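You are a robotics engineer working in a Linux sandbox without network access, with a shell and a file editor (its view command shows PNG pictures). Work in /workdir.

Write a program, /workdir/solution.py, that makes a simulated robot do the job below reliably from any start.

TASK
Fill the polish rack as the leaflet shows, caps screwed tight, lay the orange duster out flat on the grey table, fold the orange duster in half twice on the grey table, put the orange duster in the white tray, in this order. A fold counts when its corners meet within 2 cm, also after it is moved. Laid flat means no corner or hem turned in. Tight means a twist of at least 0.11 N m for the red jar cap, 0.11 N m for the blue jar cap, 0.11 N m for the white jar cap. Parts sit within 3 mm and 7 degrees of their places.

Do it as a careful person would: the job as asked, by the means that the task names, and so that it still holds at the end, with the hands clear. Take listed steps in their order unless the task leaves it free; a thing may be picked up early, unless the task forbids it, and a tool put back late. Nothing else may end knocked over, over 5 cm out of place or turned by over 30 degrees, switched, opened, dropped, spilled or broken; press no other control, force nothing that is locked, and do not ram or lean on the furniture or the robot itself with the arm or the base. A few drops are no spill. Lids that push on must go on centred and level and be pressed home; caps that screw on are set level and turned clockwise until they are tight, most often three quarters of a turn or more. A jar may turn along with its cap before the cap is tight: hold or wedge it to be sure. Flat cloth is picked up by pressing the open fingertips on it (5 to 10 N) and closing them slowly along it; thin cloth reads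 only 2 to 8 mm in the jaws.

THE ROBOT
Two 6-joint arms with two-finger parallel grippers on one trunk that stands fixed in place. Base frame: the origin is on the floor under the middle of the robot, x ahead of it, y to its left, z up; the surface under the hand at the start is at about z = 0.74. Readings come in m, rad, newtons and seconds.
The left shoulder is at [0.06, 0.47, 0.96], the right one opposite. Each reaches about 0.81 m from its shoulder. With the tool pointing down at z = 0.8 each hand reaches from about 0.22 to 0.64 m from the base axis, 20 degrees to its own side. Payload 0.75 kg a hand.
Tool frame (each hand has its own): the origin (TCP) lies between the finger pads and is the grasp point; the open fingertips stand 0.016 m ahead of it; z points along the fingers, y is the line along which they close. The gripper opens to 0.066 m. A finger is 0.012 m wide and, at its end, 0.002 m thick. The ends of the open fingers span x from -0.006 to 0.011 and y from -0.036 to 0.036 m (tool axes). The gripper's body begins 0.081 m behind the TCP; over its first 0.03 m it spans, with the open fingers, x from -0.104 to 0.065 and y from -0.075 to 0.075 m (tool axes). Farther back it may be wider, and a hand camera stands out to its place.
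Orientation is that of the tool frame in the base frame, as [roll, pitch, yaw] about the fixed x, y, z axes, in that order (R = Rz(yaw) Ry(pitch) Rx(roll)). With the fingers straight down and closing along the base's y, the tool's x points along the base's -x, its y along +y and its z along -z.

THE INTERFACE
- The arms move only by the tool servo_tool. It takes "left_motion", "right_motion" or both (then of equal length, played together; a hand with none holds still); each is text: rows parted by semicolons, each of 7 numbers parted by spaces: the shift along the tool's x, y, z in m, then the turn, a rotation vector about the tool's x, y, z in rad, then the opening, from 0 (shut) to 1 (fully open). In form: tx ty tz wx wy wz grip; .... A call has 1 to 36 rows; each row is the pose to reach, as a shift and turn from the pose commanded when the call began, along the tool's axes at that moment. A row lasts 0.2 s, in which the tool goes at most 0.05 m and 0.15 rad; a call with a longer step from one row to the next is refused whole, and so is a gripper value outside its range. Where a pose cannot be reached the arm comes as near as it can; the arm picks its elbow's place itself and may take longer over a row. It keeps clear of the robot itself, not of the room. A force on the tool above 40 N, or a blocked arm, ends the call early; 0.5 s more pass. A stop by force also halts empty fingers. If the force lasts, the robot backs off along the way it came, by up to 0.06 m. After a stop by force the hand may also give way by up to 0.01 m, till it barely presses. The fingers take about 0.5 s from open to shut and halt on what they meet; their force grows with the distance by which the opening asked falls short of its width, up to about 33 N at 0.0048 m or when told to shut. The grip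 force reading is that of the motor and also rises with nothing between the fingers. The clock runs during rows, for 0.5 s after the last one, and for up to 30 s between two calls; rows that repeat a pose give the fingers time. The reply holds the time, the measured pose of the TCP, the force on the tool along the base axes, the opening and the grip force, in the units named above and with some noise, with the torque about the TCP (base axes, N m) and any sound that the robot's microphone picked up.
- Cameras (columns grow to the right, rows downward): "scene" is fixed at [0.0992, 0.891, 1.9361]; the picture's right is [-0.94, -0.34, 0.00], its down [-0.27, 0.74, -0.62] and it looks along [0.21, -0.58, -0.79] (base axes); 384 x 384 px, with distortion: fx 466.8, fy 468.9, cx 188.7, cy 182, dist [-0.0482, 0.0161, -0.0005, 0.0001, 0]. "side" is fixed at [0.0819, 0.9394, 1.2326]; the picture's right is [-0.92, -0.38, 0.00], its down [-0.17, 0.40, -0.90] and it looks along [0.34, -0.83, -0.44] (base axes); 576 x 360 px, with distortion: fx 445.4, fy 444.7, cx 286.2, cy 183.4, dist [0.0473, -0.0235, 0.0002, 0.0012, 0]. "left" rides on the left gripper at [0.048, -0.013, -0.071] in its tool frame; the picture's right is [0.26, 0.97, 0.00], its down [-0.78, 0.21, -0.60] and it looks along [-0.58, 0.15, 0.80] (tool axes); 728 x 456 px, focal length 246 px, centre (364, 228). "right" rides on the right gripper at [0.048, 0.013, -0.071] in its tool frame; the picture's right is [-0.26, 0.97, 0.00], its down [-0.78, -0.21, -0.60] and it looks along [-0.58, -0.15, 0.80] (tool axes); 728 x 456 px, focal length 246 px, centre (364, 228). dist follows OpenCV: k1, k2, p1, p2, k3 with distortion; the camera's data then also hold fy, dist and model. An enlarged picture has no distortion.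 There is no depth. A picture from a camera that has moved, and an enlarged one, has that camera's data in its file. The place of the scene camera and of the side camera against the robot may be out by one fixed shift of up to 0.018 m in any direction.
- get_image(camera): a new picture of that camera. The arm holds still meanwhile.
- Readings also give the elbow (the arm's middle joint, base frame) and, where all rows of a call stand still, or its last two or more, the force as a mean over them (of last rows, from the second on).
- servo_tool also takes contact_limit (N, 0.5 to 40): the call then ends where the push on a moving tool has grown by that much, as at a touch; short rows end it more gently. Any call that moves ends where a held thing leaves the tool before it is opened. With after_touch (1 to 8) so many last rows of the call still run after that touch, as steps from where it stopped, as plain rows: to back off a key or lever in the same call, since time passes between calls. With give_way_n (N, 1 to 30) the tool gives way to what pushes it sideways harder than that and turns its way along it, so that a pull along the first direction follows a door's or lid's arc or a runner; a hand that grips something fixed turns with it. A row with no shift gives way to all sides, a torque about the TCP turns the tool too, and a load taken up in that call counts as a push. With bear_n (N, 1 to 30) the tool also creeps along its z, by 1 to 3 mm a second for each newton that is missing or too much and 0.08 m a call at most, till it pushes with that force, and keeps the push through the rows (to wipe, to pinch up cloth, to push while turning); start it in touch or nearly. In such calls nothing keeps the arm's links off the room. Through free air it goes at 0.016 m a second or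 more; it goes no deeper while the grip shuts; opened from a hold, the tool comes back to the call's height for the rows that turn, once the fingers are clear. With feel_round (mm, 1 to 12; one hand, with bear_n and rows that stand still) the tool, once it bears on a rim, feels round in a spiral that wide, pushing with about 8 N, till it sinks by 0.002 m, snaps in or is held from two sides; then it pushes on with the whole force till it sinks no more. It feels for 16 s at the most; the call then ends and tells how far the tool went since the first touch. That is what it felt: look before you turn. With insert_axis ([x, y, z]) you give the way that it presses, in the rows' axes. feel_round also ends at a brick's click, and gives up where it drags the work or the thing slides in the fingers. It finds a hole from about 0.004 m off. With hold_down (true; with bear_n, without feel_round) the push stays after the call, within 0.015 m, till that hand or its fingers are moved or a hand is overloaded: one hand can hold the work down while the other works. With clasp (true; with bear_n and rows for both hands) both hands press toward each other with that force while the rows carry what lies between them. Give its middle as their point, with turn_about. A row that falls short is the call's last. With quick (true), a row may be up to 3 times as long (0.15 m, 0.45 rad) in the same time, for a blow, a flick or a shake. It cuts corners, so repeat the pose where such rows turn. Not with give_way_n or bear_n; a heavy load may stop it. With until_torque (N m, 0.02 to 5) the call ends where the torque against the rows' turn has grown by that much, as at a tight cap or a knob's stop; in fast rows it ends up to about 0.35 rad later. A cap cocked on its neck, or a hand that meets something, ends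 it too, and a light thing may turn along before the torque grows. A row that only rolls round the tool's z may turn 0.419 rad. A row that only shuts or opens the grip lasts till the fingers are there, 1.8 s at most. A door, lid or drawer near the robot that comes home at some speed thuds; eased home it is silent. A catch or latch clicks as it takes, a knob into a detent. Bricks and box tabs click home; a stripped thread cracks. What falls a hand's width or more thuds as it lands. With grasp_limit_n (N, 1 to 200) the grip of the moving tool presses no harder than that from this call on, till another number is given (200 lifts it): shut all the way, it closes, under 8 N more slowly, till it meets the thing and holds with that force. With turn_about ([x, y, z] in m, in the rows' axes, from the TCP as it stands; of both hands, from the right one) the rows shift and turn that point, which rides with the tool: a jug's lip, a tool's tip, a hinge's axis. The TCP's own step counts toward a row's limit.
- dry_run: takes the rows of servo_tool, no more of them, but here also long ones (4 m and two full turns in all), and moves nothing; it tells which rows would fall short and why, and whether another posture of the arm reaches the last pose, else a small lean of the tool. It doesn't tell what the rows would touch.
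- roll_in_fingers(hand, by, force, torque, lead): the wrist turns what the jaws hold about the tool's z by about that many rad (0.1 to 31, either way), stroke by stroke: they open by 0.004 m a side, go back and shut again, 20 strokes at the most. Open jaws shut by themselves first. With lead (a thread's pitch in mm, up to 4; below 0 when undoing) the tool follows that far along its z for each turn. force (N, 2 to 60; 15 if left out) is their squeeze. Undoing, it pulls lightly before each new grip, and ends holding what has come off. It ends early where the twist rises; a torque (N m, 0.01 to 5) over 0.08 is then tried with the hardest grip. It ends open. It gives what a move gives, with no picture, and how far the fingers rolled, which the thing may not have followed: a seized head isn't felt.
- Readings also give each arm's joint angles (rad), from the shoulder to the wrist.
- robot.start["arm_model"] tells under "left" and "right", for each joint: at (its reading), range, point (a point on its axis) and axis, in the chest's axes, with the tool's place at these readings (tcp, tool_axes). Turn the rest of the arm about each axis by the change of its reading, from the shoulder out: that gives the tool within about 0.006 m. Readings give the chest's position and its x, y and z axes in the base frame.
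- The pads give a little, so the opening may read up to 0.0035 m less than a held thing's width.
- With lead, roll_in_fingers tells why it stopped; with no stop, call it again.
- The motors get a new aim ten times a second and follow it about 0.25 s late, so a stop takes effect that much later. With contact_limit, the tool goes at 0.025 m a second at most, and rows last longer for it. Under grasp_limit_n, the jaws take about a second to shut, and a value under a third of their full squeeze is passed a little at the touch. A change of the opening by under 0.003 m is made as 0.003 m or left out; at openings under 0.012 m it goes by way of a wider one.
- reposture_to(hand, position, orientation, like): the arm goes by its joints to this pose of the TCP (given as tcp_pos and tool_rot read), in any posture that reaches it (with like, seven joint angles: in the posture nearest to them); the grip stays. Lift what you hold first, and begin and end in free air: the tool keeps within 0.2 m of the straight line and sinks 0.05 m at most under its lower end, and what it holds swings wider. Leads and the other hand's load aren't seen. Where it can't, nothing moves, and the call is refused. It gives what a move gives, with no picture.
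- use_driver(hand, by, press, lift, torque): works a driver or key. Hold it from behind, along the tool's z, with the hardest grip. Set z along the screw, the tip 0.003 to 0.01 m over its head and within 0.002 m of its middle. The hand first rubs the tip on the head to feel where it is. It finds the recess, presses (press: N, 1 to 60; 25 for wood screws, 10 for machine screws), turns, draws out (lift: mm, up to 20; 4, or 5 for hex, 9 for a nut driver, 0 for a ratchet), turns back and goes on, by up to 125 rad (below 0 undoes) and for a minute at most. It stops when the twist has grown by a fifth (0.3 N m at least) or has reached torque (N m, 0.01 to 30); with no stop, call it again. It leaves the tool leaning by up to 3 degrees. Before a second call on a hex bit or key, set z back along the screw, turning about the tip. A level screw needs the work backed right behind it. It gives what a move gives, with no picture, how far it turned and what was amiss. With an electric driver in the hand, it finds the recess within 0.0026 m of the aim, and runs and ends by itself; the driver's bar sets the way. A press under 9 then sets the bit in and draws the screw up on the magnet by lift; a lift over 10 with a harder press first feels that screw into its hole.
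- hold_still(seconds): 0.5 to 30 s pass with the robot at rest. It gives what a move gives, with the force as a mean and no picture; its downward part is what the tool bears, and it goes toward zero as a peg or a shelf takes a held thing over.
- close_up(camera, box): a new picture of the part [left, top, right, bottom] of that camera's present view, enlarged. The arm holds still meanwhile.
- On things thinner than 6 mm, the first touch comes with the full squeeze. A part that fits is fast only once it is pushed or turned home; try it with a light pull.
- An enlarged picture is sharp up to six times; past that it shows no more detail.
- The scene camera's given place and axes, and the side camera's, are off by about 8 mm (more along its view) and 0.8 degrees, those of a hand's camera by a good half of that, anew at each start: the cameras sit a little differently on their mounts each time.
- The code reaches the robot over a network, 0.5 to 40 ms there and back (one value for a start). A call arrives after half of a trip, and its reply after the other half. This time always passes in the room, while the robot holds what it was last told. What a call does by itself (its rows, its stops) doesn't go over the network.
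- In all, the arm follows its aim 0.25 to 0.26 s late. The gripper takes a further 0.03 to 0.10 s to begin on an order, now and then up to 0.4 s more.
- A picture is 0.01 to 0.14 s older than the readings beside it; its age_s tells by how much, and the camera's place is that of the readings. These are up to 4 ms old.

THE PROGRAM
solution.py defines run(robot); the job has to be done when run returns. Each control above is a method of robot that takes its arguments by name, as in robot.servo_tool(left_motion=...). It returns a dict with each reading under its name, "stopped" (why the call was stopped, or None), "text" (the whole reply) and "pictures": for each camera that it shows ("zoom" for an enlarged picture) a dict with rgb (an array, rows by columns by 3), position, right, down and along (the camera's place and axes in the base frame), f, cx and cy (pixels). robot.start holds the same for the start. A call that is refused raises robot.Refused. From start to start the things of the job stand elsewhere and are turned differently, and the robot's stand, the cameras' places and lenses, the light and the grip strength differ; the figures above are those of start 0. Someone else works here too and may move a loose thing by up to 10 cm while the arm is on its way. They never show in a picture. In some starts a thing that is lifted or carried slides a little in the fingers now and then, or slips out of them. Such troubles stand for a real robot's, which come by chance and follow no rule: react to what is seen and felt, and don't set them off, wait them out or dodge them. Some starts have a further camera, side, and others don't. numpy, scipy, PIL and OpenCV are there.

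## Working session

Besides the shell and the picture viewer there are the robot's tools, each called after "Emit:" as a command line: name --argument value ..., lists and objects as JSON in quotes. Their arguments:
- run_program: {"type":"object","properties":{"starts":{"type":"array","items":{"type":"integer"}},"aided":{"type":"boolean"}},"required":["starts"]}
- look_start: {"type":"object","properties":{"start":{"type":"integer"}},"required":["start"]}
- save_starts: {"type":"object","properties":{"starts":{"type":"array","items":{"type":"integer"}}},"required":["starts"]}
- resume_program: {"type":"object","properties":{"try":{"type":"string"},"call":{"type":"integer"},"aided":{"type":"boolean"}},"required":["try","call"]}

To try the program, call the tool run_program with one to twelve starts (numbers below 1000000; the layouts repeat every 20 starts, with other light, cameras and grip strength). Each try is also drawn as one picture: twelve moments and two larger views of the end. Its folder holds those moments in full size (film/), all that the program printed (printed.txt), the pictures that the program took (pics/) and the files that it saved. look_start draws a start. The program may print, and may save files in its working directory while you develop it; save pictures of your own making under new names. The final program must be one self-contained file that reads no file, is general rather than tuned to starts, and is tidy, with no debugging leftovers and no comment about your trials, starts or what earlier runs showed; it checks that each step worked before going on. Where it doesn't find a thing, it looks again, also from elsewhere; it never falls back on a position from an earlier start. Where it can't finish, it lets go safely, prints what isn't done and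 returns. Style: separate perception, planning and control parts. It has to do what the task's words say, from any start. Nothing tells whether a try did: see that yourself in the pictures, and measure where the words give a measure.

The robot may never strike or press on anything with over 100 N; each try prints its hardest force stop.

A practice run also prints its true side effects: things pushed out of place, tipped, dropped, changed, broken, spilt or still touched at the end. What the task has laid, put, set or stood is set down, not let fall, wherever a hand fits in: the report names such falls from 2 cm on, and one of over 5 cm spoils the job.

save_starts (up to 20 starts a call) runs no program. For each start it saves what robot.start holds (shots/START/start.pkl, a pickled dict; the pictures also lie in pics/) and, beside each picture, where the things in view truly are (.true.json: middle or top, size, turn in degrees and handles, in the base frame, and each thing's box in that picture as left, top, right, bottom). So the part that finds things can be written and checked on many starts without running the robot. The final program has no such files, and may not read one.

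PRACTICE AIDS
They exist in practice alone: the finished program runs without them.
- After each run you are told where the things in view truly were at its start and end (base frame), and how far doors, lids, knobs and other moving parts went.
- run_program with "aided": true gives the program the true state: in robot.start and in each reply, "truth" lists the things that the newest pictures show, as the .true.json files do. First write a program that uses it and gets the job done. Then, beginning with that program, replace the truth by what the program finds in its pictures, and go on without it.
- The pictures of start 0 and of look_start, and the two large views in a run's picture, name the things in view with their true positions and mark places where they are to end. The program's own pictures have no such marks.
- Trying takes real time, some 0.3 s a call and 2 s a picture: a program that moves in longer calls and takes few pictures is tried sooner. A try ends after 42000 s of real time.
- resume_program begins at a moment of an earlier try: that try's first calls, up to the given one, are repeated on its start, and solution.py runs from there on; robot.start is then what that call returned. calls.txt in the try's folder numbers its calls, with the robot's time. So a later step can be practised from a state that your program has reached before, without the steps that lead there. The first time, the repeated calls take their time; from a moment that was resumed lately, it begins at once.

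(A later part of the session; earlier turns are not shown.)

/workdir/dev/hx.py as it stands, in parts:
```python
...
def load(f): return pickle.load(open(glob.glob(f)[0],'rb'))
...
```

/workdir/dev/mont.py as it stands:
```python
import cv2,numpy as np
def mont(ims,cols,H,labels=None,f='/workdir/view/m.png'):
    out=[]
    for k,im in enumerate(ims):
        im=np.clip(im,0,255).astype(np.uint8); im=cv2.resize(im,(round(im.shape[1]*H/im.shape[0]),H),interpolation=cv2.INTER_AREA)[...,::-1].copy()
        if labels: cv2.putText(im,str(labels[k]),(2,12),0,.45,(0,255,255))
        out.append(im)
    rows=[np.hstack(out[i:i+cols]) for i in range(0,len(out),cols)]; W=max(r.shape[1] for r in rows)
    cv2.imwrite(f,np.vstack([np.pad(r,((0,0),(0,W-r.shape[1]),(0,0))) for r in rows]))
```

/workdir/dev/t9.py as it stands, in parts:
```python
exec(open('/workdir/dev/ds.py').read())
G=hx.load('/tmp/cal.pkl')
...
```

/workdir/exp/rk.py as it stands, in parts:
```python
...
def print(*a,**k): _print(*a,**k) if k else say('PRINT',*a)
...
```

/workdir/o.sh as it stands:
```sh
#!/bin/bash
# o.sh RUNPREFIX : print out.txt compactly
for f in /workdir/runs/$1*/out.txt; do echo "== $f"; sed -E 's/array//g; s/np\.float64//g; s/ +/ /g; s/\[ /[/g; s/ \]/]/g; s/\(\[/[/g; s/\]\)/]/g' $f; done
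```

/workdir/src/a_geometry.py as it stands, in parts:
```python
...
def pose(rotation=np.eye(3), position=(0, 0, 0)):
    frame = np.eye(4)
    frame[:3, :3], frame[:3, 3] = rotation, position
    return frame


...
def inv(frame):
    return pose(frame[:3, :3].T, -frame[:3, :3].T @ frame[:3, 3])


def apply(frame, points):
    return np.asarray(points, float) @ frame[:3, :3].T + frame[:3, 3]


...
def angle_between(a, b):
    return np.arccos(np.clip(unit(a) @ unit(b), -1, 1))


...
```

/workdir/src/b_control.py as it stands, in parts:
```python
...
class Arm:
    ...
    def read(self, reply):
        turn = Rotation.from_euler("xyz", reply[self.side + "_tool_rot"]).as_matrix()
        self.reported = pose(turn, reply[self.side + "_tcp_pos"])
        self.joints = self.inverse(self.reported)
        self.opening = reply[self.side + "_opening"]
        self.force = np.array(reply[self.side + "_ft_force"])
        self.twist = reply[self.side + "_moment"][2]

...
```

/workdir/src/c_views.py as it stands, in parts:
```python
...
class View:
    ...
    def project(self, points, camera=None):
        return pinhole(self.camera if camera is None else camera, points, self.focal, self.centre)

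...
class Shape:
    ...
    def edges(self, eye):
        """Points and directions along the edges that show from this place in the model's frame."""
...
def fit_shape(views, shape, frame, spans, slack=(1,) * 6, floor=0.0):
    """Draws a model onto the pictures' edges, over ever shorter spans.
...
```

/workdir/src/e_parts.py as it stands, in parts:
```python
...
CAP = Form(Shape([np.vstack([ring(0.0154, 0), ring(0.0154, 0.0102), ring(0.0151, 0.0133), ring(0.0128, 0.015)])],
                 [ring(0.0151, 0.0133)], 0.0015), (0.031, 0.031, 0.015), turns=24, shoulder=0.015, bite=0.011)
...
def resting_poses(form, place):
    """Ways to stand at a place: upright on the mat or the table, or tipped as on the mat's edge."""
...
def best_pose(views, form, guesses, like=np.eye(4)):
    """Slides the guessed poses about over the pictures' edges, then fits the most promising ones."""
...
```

Emit:
run_program --starts '[302,303,305,310]' --aided true

```text
start 302: the program ran to its end; ended at 149 s after 94 calls; force stops 0; side effects: pol coarse is still touched; picture: runs/042_start302/film.png
truly, at the start (base frame, m): coarse compound jar middle [0.485, 0.348, 0.773], turned -90.0 degrees; fine compound jar middle [0.485, 0.286, 0.773], turned -90.0 degrees; finish compound jar middle [0.445, 0.443, 0.773], turned -45.0 degrees; rough sanding block middle [0.45, 0.193, 0.774], turned -90.0 degrees; smooth sanding block middle [0.45, 0.239, 0.774], turned -90.0 degrees; red jar cap middle [0.415, 0.286, 0.753], turned 90.0 degrees; blue jar cap middle [0.362, 0.444, 0.751], turned -52.0 degrees; white jar cap middle [0.415, 0.348, 0.753], turned 90.0 degrees; orange duster middle [0.409, -0.369, 0.764], its own corners [[0.42, -0.349, 0.747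], [0.489, -0.419, 0.75], [0.453, -0.327, 0.789], [0.303, -0.271, 0.782]], 31% lying open; grey table top [0.648, -0.005, 0.74], turned -90.0 degrees; linen tray top [0.695, -0.39, 0.744], turned -89.0 degrees; hard rubber board middle [0.51, 0.305, 0.743], turned -90.0 degrees; blue dish middle [0.437, -0.372, 0.755], turned -82.0 degrees; beech polish rack middle [0.58, 0.305, 0.759], turned -90.0 degrees
truly, at the end (base frame, m): coarse compound jar middle [0.584, 0.402, 0.809], turned -90.0 degrees; fine compound jar middle [0.485, 0.286, 0.773], turned -90.0 degrees; finish compound jar middle [0.445, 0.443, 0.773], turned -45.0 degrees; rough sanding block middle [0.45, 0.193, 0.774], turned -90.0 degrees; smooth sanding block middle [0.45, 0.239, 0.774], turned -90.0 degrees; red jar cap middle [0.415, 0.286, 0.753], turned 90.0 degrees; blue jar cap middle [0.362, 0.443, 0.751], turned -51.0 degrees; white jar cap middle [0.415, 0.348, 0.753], turned 90.0 degrees; orange duster middle [0.409, -0.369, 0.764], its own corners [[0.42, -0.349, 0.747], [0.489, -0.419, 0.75], [0.453, -0.327, 0.789], [0.303, -0.271, 0.782]], 31% lying open; grey table top [0.648, -0.005, 0.74], turned -90.0 degrees; linen tray top [0.695, -0.39, 0.744], turned -89.0 degrees; beech polish rack middle [0.579, 0.305, 0.759], turned -90.0 degrees; hard rubber board middle [0.51, 0.305, 0.743], turned -90.0 degrees; blue dish middle [0.437, -0.372, 0.755], turned -82.0 degrees

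start 303: the program ran to its end; ended at 278 s after 185 calls; force stops 0; side effects: pol coarse is still touched; picture: runs/042_start303/film.png
truly, at the start (base frame, m): coarse compound jar middle [0.485, 0.348, 0.773], turned -90.0 degrees; fine compound jar middle [0.485, 0.286, 0.773], turned -90.0 degrees; finish compound jar middle [0.487, 0.426, 0.773], turned 33.0 degrees; rough sanding block middle [0.45, 0.193, 0.774], turned -90.0 degrees; smooth sanding block middle [0.45, 0.239, 0.774], turned -90.0 degrees; red jar cap middle [0.415, 0.286, 0.753], turned 90.0 degrees; blue jar cap middle [0.396, 0.398, 0.753], turned -22.0 degrees; white jar cap middle [0.415, 0.348, 0.753], turned 90.0 degrees; orange duster middle [0.421, -0.36, 0.764], its own corners [[0.435, -0.341, 0.747], [0.493, -0.422, 0.75], [0.471, -0.326, 0.789], [0.331, -0.247, 0.782]], 32% lying open; grey table top [0.648, -0.005, 0.74], turned -90.0 degrees; linen tray top [0.684, -0.386, 0.744], turned -90.0 degrees; hard rubber board middle [0.51, 0.305, 0.743], turned -90.0 degrees; blue dish middle [0.448, -0.367, 0.755], turned -91.0 degrees; beech polish rack middle [0.58, 0.305, 0.759], turned -90.0 degrees
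truly, at the end (base frame, m): coarse compound jar middle [0.585, 0.4, 0.806], turned -90.0 degrees; fine compound jar middle [0.485, 0.286, 0.773], turned -90.0 degrees; finish compound jar middle [0.488, 0.426, 0.773], turned 33.0 degrees; rough sanding block middle [0.45, 0.193, 0.774], turned -90.0 degrees; smooth sanding block middle [0.45, 0.239, 0.774], turned -90.0 degrees; red jar cap middle [0.415, 0.286, 0.753], turned 90.0 degrees; blue jar cap middle [0.396, 0.398, 0.753], turned -22.0 degrees; white jar cap middle [0.415, 0.348, 0.753], turned 90.0 degrees; orange duster middle [0.421, -0.36, 0.764], its own corners [[0.435, -0.341, 0.747], [0.493, -0.422, 0.75], [0.471, -0.326, 0.789], [0.331, -0.247, 0.782]], 32% lying open; grey table top [0.648, -0.005, 0.74], turned -90.0 degrees; linen tray top [0.684, -0.386, 0.744], turned -90.0 degrees; beech polish rack middle [0.58, 0.305, 0.759], turned -90.0 degrees; hard rubber board middle [0.51, 0.305, 0.743], turned -90.0 degrees; blue dish middle [0.448, -0.367, 0.755], turned -91.0 degrees

start 305: the program ran to its end; ended at 252 s after 167 calls; force stops 0; side effects: pol coarse is still touched; picture: runs/042_start305/film.png
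truly, at the start (base frame, m): coarse compound jar middle [0.438, 0.432, 0.773], turned 67.0 degrees; fine compound jar middle [0.435, 0.336, 0.773], turned -90.0 degrees; finish compound jar middle [0.441, 0.516, 0.77], turned -77.0 degrees; rough sanding block middle [0.4, 0.243, 0.774], turned -90.0 degrees; smooth sanding block middle [0.4, 0.289, 0.774], turned -90.0 degrees; red jar cap middle [0.365, 0.336, 0.753], turned 90.0 degrees; blue jar cap middle [0.338, 0.488, 0.753], turned 113.0 degrees; white jar cap middle [0.365, 0.398, 0.753], turned 90.0 degrees; orange duster middle [0.355, -0.295, 0.764], its own corners [[0.369, -0.277, 0.747], [0.425, -0.359, 0.75], [0.406, -0.262, 0.789], [0.268, -0.18, 0.782]], 32% lying open; grey table top [0.598, 0.045, 0.74], turned -90.0 degrees; linen tray top [0.649, -0.316, 0.744], turned -75.0 degrees; hard rubber board middle [0.46, 0.355, 0.743], turned -90.0 degrees; beech polish rack middle [0.53, 0.355, 0.759], turned -90.0 degrees; blue dish middle [0.382, -0.302, 0.755], turned -93.0 degrees
truly, at the end (base frame, m): coarse compound jar middle [0.53, 0.452, 0.81], turned 3.0 degrees; fine compound jar middle [0.435, 0.336, 0.773], turned -90.0 degrees; finish compound jar middle [0.441, 0.517, 0.77], turned -78.0 degrees; rough sanding block middle [0.4, 0.243, 0.774], turned -90.0 degrees; smooth sanding block middle [0.4, 0.289, 0.774], turned -90.0 degrees; red jar cap middle [0.365, 0.336, 0.753], turned 90.0 degrees; blue jar cap middle [0.338, 0.488, 0.753], turned 113.0 degrees; white jar cap middle [0.365, 0.398, 0.753], turned 90.0 degrees; orange duster middle [0.355, -0.295, 0.764], its own corners [[0.369, -0.277, 0.747], [0.425, -0.359, 0.75], [0.406, -0.262, 0.789], [0.268, -0.18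, 0.782]], 32% lying open; grey table top [0.598, 0.045, 0.74], turned -90.0 degrees; linen tray top [0.649, -0.316, 0.744], turned -75.0 degrees; beech polish rack middle [0.527, 0.355, 0.759], turned -88.0 degrees; hard rubber board middle [0.46, 0.355, 0.743], turned -90.0 degrees; blue dish middle [0.382, -0.302, 0.755], turned -93.0 degrees

start 310: the program ran to its end; ended at 255 s after 175 calls; force stops 0; side effects: pol coarse is still touched; picture: runs/042_start310/film.png
truly, at the start (base frame, m): coarse compound jar middle [0.435, 0.398, 0.773], turned -90.0 degrees; fine compound jar middle [0.435, 0.336, 0.773], turned -90.0 degrees; finish compound jar middle [0.435, 0.46, 0.773], turned -90.0 degrees; rough sanding block middle [0.4, 0.243, 0.774], turned -90.0 degrees; smooth sanding block middle [0.4, 0.289, 0.774], turned -90.0 degrees; red jar cap middle [0.365, 0.336, 0.753], turned 90.0 degrees; blue jar cap middle [0.366, 0.486, 0.753], turned 161.0 degrees; white jar cap middle [0.365, 0.398, 0.753], turned 90.0 degrees; orange duster middle [0.376, -0.31, 0.764], its own corners [[0.391, -0.293, 0.747], [0.445, -0.376, 0.75], [0.428, -0.279, 0.789], [0.291, -0.194, 0.782]], 32% lying open; grey table top [0.598, 0.045, 0.74], turned -90.0 degrees; linen tray top [0.659, -0.329, 0.744], turned -84.0 degrees; hard rubber board middle [0.46, 0.355, 0.743], turned -90.0 degrees; beech polish rack middle [0.53, 0.355, 0.759], turned -90.0 degrees; blue dish middle [0.403, -0.318, 0.755], turned -94.0 degrees
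truly, at the end (base frame, m): coarse compound jar middle [0.535, 0.452, 0.809], turned -90.0 degrees; fine compound jar middle [0.435, 0.336, 0.773], turned -90.0 degrees; finish compound jar middle [0.436, 0.46, 0.773], turned -90.0 degrees; rough sanding block middle [0.4, 0.243, 0.774], turned -90.0 degrees; smooth sanding block middle [0.4, 0.289, 0.774], turned -90.0 degrees; red jar cap middle [0.365, 0.336, 0.753], turned 90.0 degrees; blue jar cap middle [0.366, 0.486, 0.753], turned 161.0 degrees; white jar cap middle [0.365, 0.398, 0.753], turned 90.0 degrees; orange duster middle [0.376, -0.31, 0.764], its own corners [[0.391, -0.293, 0.747], [0.445, -0.376, 0.75], [0.428, -0.279, 0.789], [0.291, -0.194, 0.782]], 32% lying open; grey table top [0.598, 0.045, 0.74], turned -90.0 degrees; linen tray top [0.659, -0.329, 0.744], turned -84.0 degrees; beech polish rack middle [0.53, 0.355, 0.759], turned -90.0 degrees; hard rubber board middle [0.46, 0.355, 0.743], turned -90.0 degrees; blue dish middle [0.403, -0.318, 0.755], turned -94.0 degrees
```

```bash
cd /workdir && ./o.sh 042 | cut -c1-200
```

```text
== /workdir/runs/042_start302/out.txt
[39 79s/93] friction [2. 17.7 7.2 1.5 2.2 1.2]
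[52 91s/111] closing [-0. 1. 0.] grip 33.3
[63 105s/139] (0, 0) 0 from [-3.4 -1.1 8.1] to [4.8 -0.4 1.6] dF [1.2 -0.9 6.8] slid [-3.2 -0.5 -5.4] [0.2 0.2 0.4] rack [-0.7 -0.5]
[69 114s/156] (0, 0) 0.0012 from [-0.7 -0.4 0.4] to [4.6 -0.6 -4.] dF [-5.4 0.5 5.8] slid [-1.4 0.1 0.] [0. 1.6 -0.6] rack [0.1 0.4]
[76 124s/173] (2, 0) 0 from [1.3 -0.2 1.6] to [2.1 -0.8 -3.9] dF [-3.7 -1. 4.] slid [-2.8 0.1 -1.1] [0.2 5.4 0.5] rack [0.1 -0.4]
[85 136s/194] (2, 0) 0.0012 from [1.9 0.6 2.5] to [2.7 -1.1 -4.6] dF [2.9 -1.7 6.8] slid [-10.3 1. 1.9] [1. 13.5 0.5] rack [-0.2 0.2]
[94 149s/214] (-2, 0) 0 from [-1.6 -0.3 2.7] to [0.2 -0.1 -6.] dF [-1.1 0.4 1.6] slid [-0.5 -0.4 -0.2] [-0.3 1.4 -0.2] rack [-0.1 -0.1]
== /workdir/runs/042_start303/out.txt
[38 84s/98] friction [2.5 18.8 9.3 2.7 5.5 1.4]
[51 96s/114] closing [1. -0. -0.] grip 24.8
[58 106s/131] (0, 0) 0 from [0.8 0.1 3.7] to [2.4 -1.2 -0.9] dF [-6.5 0.3 6.1] slid [-0. -0.1 0.2] [-0.2 0.2 -0.2] rack [0.1 0.3]
[65 116s/147] (0, 0) 0.0012 from [-0.4 -0.1 2.6] to [1.4 -0.3 -2.3] dF [7.3 -1.8 5.6] slid [-0.2 -0.3 -0.] [0. -0. 0.] rack [-0.2 -0.4]
[76 130s/169] (2, 0) 0 from [1. 1.2 5.7] to [1.6 0.2 -2.7] dF [-12.6 2.7 8.3] slid [0. 0.3 -0.] [0.3 0.1 0.4] rack [0.2 0.1]
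[86 143s/190] (2, 0) 0.0012 from [2.7 -0.1 2.3] to [5.1 -0.9 -0.1] dF [8.7 -2.5 8.8] slid [-0.2 -0.2 -0.1] [0.1 -0.1 -0.1] rack [0. -0.]
[93 154s/207] (-2, 0) 0 from [-1.4 0.2 2.] to [0.9 -0.1 -3.] dF [13.5 -1.7 6.7] slid [0.3 -0. -0.4] [0.5 0.1 0.3] rack [0.2 -0.]
[104 168s/228] (-2, 0) 0.0012 from [-1.6 0.4 2.2] to [-0.3 -0.2 -3.] dF [0. 0.9 3.7] slid [0.1 0. 0.3] [-0.4 -0. -0.3] rack [0.1 -0.1]
[114 181s/247] (0, 2) 0 from [-0.6 2. 2.9] to [1.8 1.8 -2.4] dF [-6.3 1. 6.3] slid [-0.3 0.1 0.4] [-0.3 0. -0.3] rack [-0. 0.3]
[125 195s/271] (0, 2) 0.0012 from [0.1 1.3 3.5] to [0.6 1.2 -9.2] dF [-3.1 0.6 0.8] slid [-0.2 0.1 0.] [-0.1 0.2 -0.3] rack [0. 0.]
[132 205s/287] (0, -2) 0 from [0.3 -1.4 1.8] to [2.4 -1.7 -1.] dF [-2.2 0.5 8.4] slid [0. -0.1 0.2] [-0.2 -0.1 0.1] rack [0. -0.1]
[140 217s/307] (0, -2) 0.0012 from [-0.5 -2.2 0.2] to [2.2 -2.3 -0.9] dF [-0.7 0. 9.8] slid [-0.1 -0.2 -0.2] [0. 0.1 0.] rack [0.2 -0.2]
[149 229s/327] (3, 0) 0.002 from [2.4 -0. 4.8] to [6.6 -0.9 -0.1] dF [12.2 -2.6 8.9] slid [-0.1 -0.1 -0.1] [-0.3 0.1 -0.4] rack [0. -0.1]
[159 242s/343] (-3, 0) 0.002 from [-3.6 -0.1 0.3] to [-1.8 0.6 -0.6] dF [-1.6 0.7 3.7] slid [-0. 0.2 -0.4] [0.6 -0.1 0.3] rack [-0.2 0.3]
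[169 255s/358] (0, 3) 0.002 from [-0.4 3. 3.2] to [0.6 1.2 -4.9] dF [4.9 -1.7 4.] slid [0.4 0.1 0.] [-0. -0.2 0.3] rack [0.3 -0.1]
[176 265s/372] (2, -2) 0.002 from [2.1 -2. 4.1] to [2.2 -5.3 -1.3] dF [-6.6 0.7 8.2] slid [-0.1 -0. 0.] [-0. 0.2 -0.] rack [0.1 0.]
[185 277s/387] (0, 0) 0.002 from [-0.4 -0. 1.] to [0.5 0.9 -6.5] dF [7.8 -1.3 3.6] slid [-0.1 0.3 0.2] [-0.1 0.1 0.1] rack [-0.4 0.1]
== /workdir/runs/042_start305/out.txt
[38 78s/92] friction [3.2 17.3 8.3 1.5 3.6 3.7]
[51 91s/109] closing [1. 0. -0.] grip 32.6
[58 101s/125] (0, 0) 0 from [-0.3 0.5 3.2] to [-0.6 -0.6 -6.2] dF [0.1 -0.7 1.3] slid [0. 0.2 -0.3] [-0.1 0.1 -0.1] rack [-0.5 -0.]
[65 111s/143] (0, 0) 0.0012 from [0.6 -0.2 2.4] to [-0.9 -0.2 -4.7] dF [0.9 0.4 1.3] slid [0.1 0. -0.2] [0.1 -0. 0.1] rack [-0.3 -1.]
[73 122s/162] (2, 0) 0 from [1.5 -0.2 3.9] to [-0.8 0.2 -8.4] dF [-8.8 1.2 2.2] slid [-0. 0.2 0.4] [0.3 0. 0.1] rack [-0.7 0.6]
[81 133s/182] (2, 0) 0.0012 from [2.1 0.2 0.3] to [4.8 0.7 -0.3] dF [-3.8 -1.2 9.2] slid [0.2 -0.1 -0.3] [0. -0.1 0.1] rack [-0. 0.4]
[88 143s/197] (-2, 0) 0 from [-1.8 0.1 2.7] to [-0.3 -0.3 -3.3] dF [3.1 -0.1 1.3] slid [0.1 -0.1 0.2] [-0.3 0. -0.2] rack [-0.1 0.]
[95 153s/214] (-2, 0) 0.0012 from [-1.8 0. 3.2] to [-0.6 -0.4 -3.7] dF [0.6 -0.2 2.5] slid [-0.6 -0. 0.2] [-0.1 0.1 -0.3] rack [-0.3 0.]
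[103 164s/232] (0, 2) 0 from [0.5 2. 2.] to [0.4 2.8 -0.4] dF [-8.1 -0.6 7.7] slid [0.3 -0.1 -0.1] [0.2 -0. 0.1] rack [0. -0.2]
[110 174s/249] (0, 2) 0.0012 from [0.1 2.2 2.5] to [-0.5 -0.4 -4.7] dF [-3.1 -0.5 0.9] slid [-0.2 0. -0.2] [-0. 0. 0.] rack [-0.3 0.2]
[118 185s/266] (0, -2) 0 from [-0.2 -2.6 3.7] to [-0. -0.9 -6.3] dF [-2.5 0.6 2.6] slid [0.2 -0.1 -0.2] [0. -0. -0.] rack [-0. 0.1]
[128 198s/286] (0, -2) 0.0012 from [0.4 -2.1 2.4] to [-0.7 -0.6 -6.7] dF [-7.7 1.6 2.3] slid [-0.2 0.1 0.1] [0.1 0.1 0.1] rack [-0.6 -0.]
[135 208s/303] (3, 0) 0.002 from [2.5 0.3 1.9] to [1.3 -1.4 -2.7] dF [-7.5 -1.2 4.5] slid [0.4 0. -0.] [-0.1 -0. -0.2] rack [0.7 0.2]
[144 220s/323] (-3, 0) 0.002 from [-2.5 -0.2 2.] to [-0.8 -0.9 -4.8] dF [-5. -1.6 2.5] slid [-0.2 -0.2 0.1] [-0. -0. 0.2] rack [-0.4 -0.2]
[152 231s/338] (0, 3) 0.002 from [-0. 2.8 3.4] to [1.3 3.4 -0.6] dF [-3.1 -0.5 9.1] slid [0.1 0.3 -0.1] [0.1 -0. -0.3] rack [0.1 0.1]
[160 242s/353] (2, -2) 0.002 from [2.1 -2.7 2.1] to [0.6 -0.7 -6.6] dF [-1. 1.1 4.4] slid [-0. 0.1 0.2] [-0. 0.1 0.2] rack [-0.5 0.]
[167 252s/364] (0, 0) 0.002 from [0.4 -0.2 3.3] to [-0.5 -0.8 -5.6] dF [-2.4 -0.8 -0.3] slid [0.2 0.5 -0.5] [1. -0.2 0.9] rack [-0.4 0.3]
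== /workdir/runs/042_start310/out.txt
[38 75s/92] friction [2.3 18.9 7.3 3.8 3.4 2.6]
[53 89s/110] closing [-0. 1. 0.] grip 32.6
[63 102s/130] (0, 0) 0 from [-0. -0.8 1.7] to [0.5 0.4 -2.7] dF [-9.2 0.3 10.] slid [-0. 0.4 -0.2] [0.1 0. 0.] rack [0.3 0.2]
[70 112s/147] (0, 0) 0.0012 from [0.4 0.2 2.4] to [-0.3 0.4 -3.] dF [-2.7 0.3 3.8] slid [-0.1 -0.1 0.5] [-0. -0. 0.] rack [-0.2 -0.]
[77 122s/164] (2, 0) 0 from [1.6 0.5 1.7] to [0.4 -0. -2.3] dF [-4.1 -0.1 6.8] slid [0. 0. -0.5] [0. 0.2 0.] rack [0.3 -0.1]
[84 132s/180] (2, 0) 0.0012 from [2.1 0.4 3.8] to [0.6 -0.2 -2.2] dF [-4.9 -0.7 7.] slid [-0.1 -0.3 0.2] [-0.1 -0.1 0.] rack [0. -0.2]
[91 142s/197] (-2, 0) 0 from [-1.3 0.2 3.1] to [-1.7 0.2 -6.1] dF [-1.7 -0.8 1.] slid [0.2 0.3 0.1] [0.1 -0.2 -0.1] rack [-0.2 0.2]
[99 153s/214] (-2, 0) 0.0012 from [-1.6 0.5 3.6] to [-1.6 0. -5.8] dF [8.2 -0.4 2.7] slid [0.1 0.3 -0.4] [-0.1 0.4 0.3] rack [-0.2 0.]
[107 164s/232] (0, 2) 0 from [-0.2 1.7 2.7] to [0.4 1.6 -2.5] dF [-4.4 -1. 8.5] slid [-0.1 -0.1 0.5] [0.1 -0.2 -0.2] rack [0.1 -0.2]
[118 177s/253] (0, 2) 0.0012 from [0.3 2.3 2.5] to [-1.6 1.2 -6.] dF [-6.8 0.2 2.1] slid [-0.1 -0.2 -0.2] [0. -0. 0.1] rack [-0.2 0.2]
[129 191s/274] (0, -2) 0 from [1. -1.9 2.6] to [2.1 -2.7 -0.] dF [2.6 -0.2 12.8] slid [-0.4 -0.3 -0.] [-0.2 0.5 -0.4] rack [-0. -0.2]
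[137 202s/293] (0, -2) 0.0012 from [0.1 -2.3 2.] to [0.7 -1.5 -1.7] dF [-3.6 0. 8.5] slid [0.2 0.2 0.1] [0.1 -0. -0.] rack [0.2 0.]
[144 212s/310] (3, 0) 0.002 from [3.2 -0.1 3.1] to [1. -0.4 -2.9] dF [-6.5 -2. 7.3] slid [-0.1 0. 0.1] [-0.1 0. -0.1] rack [0.3 -0.]
[151 222s/327] (-3, 0) 0.002 from [-2.6 0.1 3.8] to [-1.8 0.6 -3.1] dF [0.2 0. -0.3] slid [0.2 0.2 -0.1] [0.1 0.3 0.4] rack [-0.1 0.1]
[158 232s/341] (0, 3) 0.002 from [0.3 2.7 2.9] to [2.5 4.4 0.2] dF [-0.3 0.2 8.3] slid [-0. -0. 0.1] [-0.1 -0.6 -0.9] rack [0.1 0.1]
[166 243s/355] (2, -2) 0.002 from [1.5 -1.9 2.8] to [0.7 -0.9 -2.] dF [1.2 0.4 9.] slid [-0.3 -0.1 0.2] [-0. 0.8 0.8] rack [0. -0.2]
[175 254s/370] (0, 0) 0.002 from [0.3 -0.5 3.7] to [-0.2 0.6 -6.2] dF [-3.8 -1.2 2.6] slid [-0. -0.2 -0.] [0. -0.3 -0.4] rack [0.2 0.2]
```

```bash
cd /workdir; ./o.sh 041_start311 | cut -c1-170 | awk '/SEAT red cap/{f=1} f' | head -42; ./o.sh 041_start306 | cut -c1-200 | awk '/SEAT red cap/{f=1} f' | head -14; python - <<'E'
import pickle,numpy as np
s=pickle.load(open('/workdir/shots/0/start.pkl','rb')); print(np.round(s['arm_model']['left']['range'],2).tolist())
E
```

```text
[174 238s/286] SEAT red cap ([0., 0., 23.], 'yaw', -78.0, 'tilt', 0, {}, 'jar', [0.586, 0.401, 0.783], -93.0, 0, 'rack', [0.581, 0.305], -90.0)
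[174 238s/286] choose_grip ('blue cap', '[411.1 407.1 747.1] y0 t0.9', 'w', 0.031, 0.043, [0., 0., 0.], 'roll', 14.7, 17.4)
[178 243s/290] creep ((16.0), [-5.9, 0.1, 15.3], [-0.6, -0.8, 3.2])
[178 243s/290] line_up ([-5.9, 0.1, 15.3], 0.4, [2.5, 21.4, 9. , 4.6, 2.8, 3.3])
[180 245s/292] creep Setback the left hand cannot reach [0.4 0.4 0.8]
[180 245s/292] PRINT Trying again, as the left hand cannot reach [0.4 0.4 0.8].
[185 250s/295] rack True 0.22 0.82 [-0.4 0.1 -0.] [-0.1 0. -0.2]
[186 250s/296] fit_in_seat [(1.0, 0.13), (0.0, 0.0), (0.0, 0.0)], False)
[188 252s/298] rack True 0.81 0.68 [0.1 -0.4 -0.1] [-0.1 0. 0.1]
[189 252s/299] fit_in_seat [(1.0, 0.34), (1.0, 0.33), (1.0, 0.21)], False)
[191 256s/302] rack True 0.89 0.73 [-0. 0.1 -0.2] [0.1 0. 0.2]
[192 256s/303] fit_in_seat [(1.0, 0.39), (1.0, 0.34), (1.0, 0.35)], False)
[192 256s/303] height_over_seat ('blue cap', None)
[198 268s/313] rack True 0.8 0.63 [0.3 -0. 0.8] [-0.1 -0.1 -0.2]
[198 268s/313] rack True 0.68 0.58 [-1.3 0.4 0.3] [0.1 0.1 -0.1]
[198 268s/313] rack True 0.75 0.53 [-2.9 0.5 5.5] [0.1 0. 0.2]
[198 268s/320] survey [('blue cap', '[412. 407.1 746.8] y-0 t0.6'), ('white cap', '[411.5 344.9 747.] y0 t0.9'), ('rough block', '[445.6 190.1 745.6] y-0 t1.0'), ('smooth
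[198 268s/320] choose_grip ('blue cap', '[412. 407.1 746.8] y-0 t0.6', 'w', 0.031, 0.043, [0., 0., 0.], 'roll', 14.8, 17.5)
[202 279s/327] creep ((16.0), [-2.4, -1.2, 15.2], [-4.4, 0.1, 4.])
[203 280s/328] line_up ([-0.3, 0.4, 15.3], 0.1, [2.5, 21.4, 9. , 2.9, 2.8, 3.4])
[206 283s/330] creep (np.int64(0), [0.6, 0. , 1.], [-4.5, 2.3, 3.8])
[206 283s/330] line_up ([0.6, 0. , 1.], 0.1, [2.5, 21.4, 9. , 3.5, 2.8, 3.9])
[209 286s/333] fit_in_hand ((0.66), (0.95), '[-0.2 -0.7 -0.6] [0.3 0.1 -0.]')
[213 291s/340] fit_in_hand ((0.65), (0.97), '[-0.1 -0.5 0.2] [0.1 -0.2 -0.]')
[214 291s/340] rack False 0.52 0.39 [0. 0. 0.] [0. 0. 0.]
[214 291s/340] PRINT Trying again, as the rack is not where it was.
[217 299s/349] creep ((1.0), [0.5, 0.5, 1.9], [-1.6, -0.4, 4.1])
[222 303s/352] rack True 0.23 0.79 [3.1 -0.5 -5.8] [-0.1 -0.1 -0.1]
[223 303s/353] fit_in_seat [(1.0, 0.11), (1.0, 0.12), (1.0, 0.1)], False)
[225 306s/355] rack True 0.79 0.68 [0.6 -0.3 -0.2] [-0.1 0. 0.]
[226 306s/356] fit_in_seat [(1.0, 0.32), (1.0, 0.33), (1.0, 0.26)], False)
[228 310s/359] rack True 0.85 0.68 [0.3 0.4 -0.1] [-0.1 0. 0.1]
[229 310s/360] fit_in_seat [(1.0, 0.28), (1.0, 0.3), (1.0, 0.31)], False)
[229 310s/360] height_over_seat ('blue cap', None)
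[235 320s/369] rack True 0.81 0.65 [-0.2 -0.3 0.6] [-0.1 -0.1 -0.1]
[235 320s/369] rack True 0.67 0.6 [-1.1 0.4 -0.] [0.2 0.1 -0.1]
[235 320s/369] rack True 0.73 0.55 [-2.7 0.1 5.3] [0. 0. 0.1]
[235 320s/375] survey [('blue cap', '[412.2 406.8 746.8] y0 t1.1'), ('white cap', '[411.5 344.9 746.8] y0 t1.4'), ('rough block', '[445.5 189.9 745.3] y0 t1.0'), ('smooth
[235 320s/375] choose_grip ('blue cap', '[412.2 406.8 746.8] y0 t1.1', 'w', 0.031, 0.043, [0., 0., 0.], 'roll', 14.1, 17.3)
[239 332s/383] creep ((16.0), [0.7, -0.5, 15.5], [-2.4, 0.8, 2.2])
[239 332s/383] line_up ([0.7, -0.5, 15.5], 0.3, [2.5, 21.9, 7.3, 3.2, 3.6, 2.7])
[242 335s/385] creep (np.int64(0), [1.3, 0.9, 0.7], [-4.5, 1.6, 3.6])
[176 257s/311] SEAT red cap ([0., 0., 23.], 'yaw', -75.0, 'tilt', 0, {}, 'jar', [0.585, 0.401, 0.783], 178.0, 0, 'rack', [0.58, 0.305], -90.0)
[176 257s/311] choose_grip Setback there is no way to take the blue cap
[176 257s/311] PRINT Trying again, as there is no way to take the blue cap.
[179 259s/313] rack True 0.38 0.9 [-0. 0. 0.4] [-0. -0. -0.]
[180 259s/314] fit_in_seat [(1.0, 0.27), (1.0, 0.23), (1.0, 0.3)], False)
[182 262s/317] rack True 0.8 0.63 [-0.2 0.5 0.3] [-0. -0.1 -0.]
[183 262s/318] fit_in_seat [(1.0, 0.41), (1.0, 0.28), (1.0, 0.3)], False)
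[185 266s/322] rack True 0.88 0.72 [-0.3 -0.2 -0.2] [-0. -0. 0.]
[186 266s/323] fit_in_seat [(1.0, 0.32), (1.0, 0.34), (1.0, 0.33)], False)
[186 266s/323] height_over_seat ('blue cap', None)
[192 277s/331] rack True 0.81 0.69 [0.3 -0. 0.3] [-0.1 -0.1 -0.]
[192 277s/331] rack True 0.7 0.78 [-2.5 -0.9 -2.6] [0.2 0.2 -0.1]
[192 277s/332] rack True 0.67 0.73 [1.6 0.7 4.7] [-0.1 -0.1 -0.1]
[192 277s/337] survey [('blue cap', '[373.3 421.9 747.7] y0 t17.3'), ('white cap', '[418.2 358.3 746.7] y-0 t9.2'), ('rough block', '[458. 204. 745.6] y1 t1.0'), ('smooth block', '[457.3 249.4 745.5] 
[[-3.05, 3.05], [-1.82, 1.22], [0.0, 0.0], [0.03, 3.11], [-3.05, 3.05], [-1.83, 2.2], [-3.05, 3.05]]
```

```bash
cd /workdir && cat dev/ds.py dev/hx.py; cat > dev/t10.py <<'E'
exec(open('/workdir/dev/ds.py').read())
ims=[]
for run,n,p0 in (('041_start311',176,(.4111,.4071,.7471)),('041_start305',169,(.3477,.4949,.7462))):
    v=hx.load('/workdir/runs/%s/v/%04d.pkl'%(run,n)); F=pose(position=p0)
    fit=best_pose([v],CAP,[F,*resting_poses(CAP,apply(F,.015*Z))],F)
    up=fit_shape([v],CAP.shape,F,(0.004, 0.003, 0.002, 0.0015), (0.02,) * 3 + (0.02,) * 3)
    im=v.rgb.astype(np.uint8).copy()
    for f,c in ((fit,(255,0,0)),(up,(0,255,0))):
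        print(run,np.round(f.frame[:3,3]*1000,1),np.degrees(angle_between(f.frame[:3,2],Z)).round(1),round(f.visible,2),round(f.matched,2))
        for q in v.project(apply(f.frame,CAP.shape.edges(apply(inv(f.frame),v.eye))[0])): cv2.circle(im,tuple(int(x) for x in q),1,c,-1)
    ims.append(im)
v=hx.load('/workdir/runs/041_start311/v/0214.pkl'); ims.append(v.rgb.astype(np.uint8)); ims.append(hx.load('/workdir/runs/041_start311/v/0213.pkl').rgb.astype(np.uint8))
cv2.imwrite('/workdir/view/m.png',np.vstack([np.hstack(ims[:2]),np.hstack(ims[2:])])[...,::-1])
E
python dev/t10.py
```

```text
import sys,glob,time; sys.path.insert(0,'/workdir/dev')
import hx; hx.source(globals())
from mont import mont
mm=lambda x:np.round(np.asarray(x)*1000,1); dg=lambda x:np.round(np.degrees(x),1)
STARTS=['101','102','104','105','106','108','109','117']
def data(s):
    S=hx.load('/workdir/runs/031_start%s/S.pkl'%s); t=S['truth1']; r=t['beech polish rack']
    S['map']=S['rack']@inv(rack_pose(*r['centre'][:2],np.radians(r['yaw']+90))); S['true']={k:apply(S['map'],v['centre']) for k,v in t.items() if 'jar' in k or 'block' in k}
    return S
def overlay(v,sh,F,rad=.03,H=300,floor=0):
    P,_=sh.edges(apply(inv(F),v.eye)); W=apply(F,P); W=W[W[:,2]>floor]; q=v.project(W); c=(q.min(0)+q.max(0))/2; r=np.ptp(q,axis=0).max()*.68; k=H/2/r
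    M=np.array([[k,0,H/2-k*(c[0]-.5)],[0,k,H/2-k*(c[1]-.5)]]); im=cv2.warpAffine(v.rgb,M,(H,H),flags=cv2.INTER_CUBIC); im=np.clip(im*230/np.percentile(im,99),0,255).astype(np.uint8)
    for p in (q-c)*k+H/2: cv2.circle(im,tuple(int(round(x)) for x in p),1,(0,255,0),-1)
    return im
# pickling of objects whose classes live in the concatenated source
import pickle,glob,io,numpy as np
G={}
def _new(name): c=G[name]; return c.__new__(c)
class P(pickle.Pickler):
    def reducer_override(s,o):
        c=type(o)
        if G.get(c.__name__) is c and c.__module__==G['__name__']:
            d={k:v for k,v in o.__dict__.items() if k!='robot'}
            if c.__name__=='View': d['rgb']=d['rgb'].astype(np.float16)
            return _new,(c.__name__,),d,None,None,_set
        return NotImplemented
def _set(o,d):
    if 'rgb' in d: d['rgb']=d['rgb'].astype(np.float32)
    o.__dict__.update(d)
def dump(o,f): P(open(f,'wb')).dump(o)
def load(f): return pickle.load(open(glob.glob(f)[0],'rb'))
def source(g):
    global G
    exec(compile(''.join(open(f).read() for f in sorted(glob.glob('/workdir/src/*.py'))),'src','exec'),g); G=g
    np.set_printoptions(precision=2,suppress=True,linewidth=220)
041_start311 [412.6 407.1 746. ] 0.5 1.0 0.88
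041_start311 [412.5 407.  746.1] 0.1 1.0 0.86
041_start305 [351.8 496.2 744.3] 15.5 1.0 0.88
041_start305 [348.5 495.1 745.4] 0.1 1.0 0.8
```

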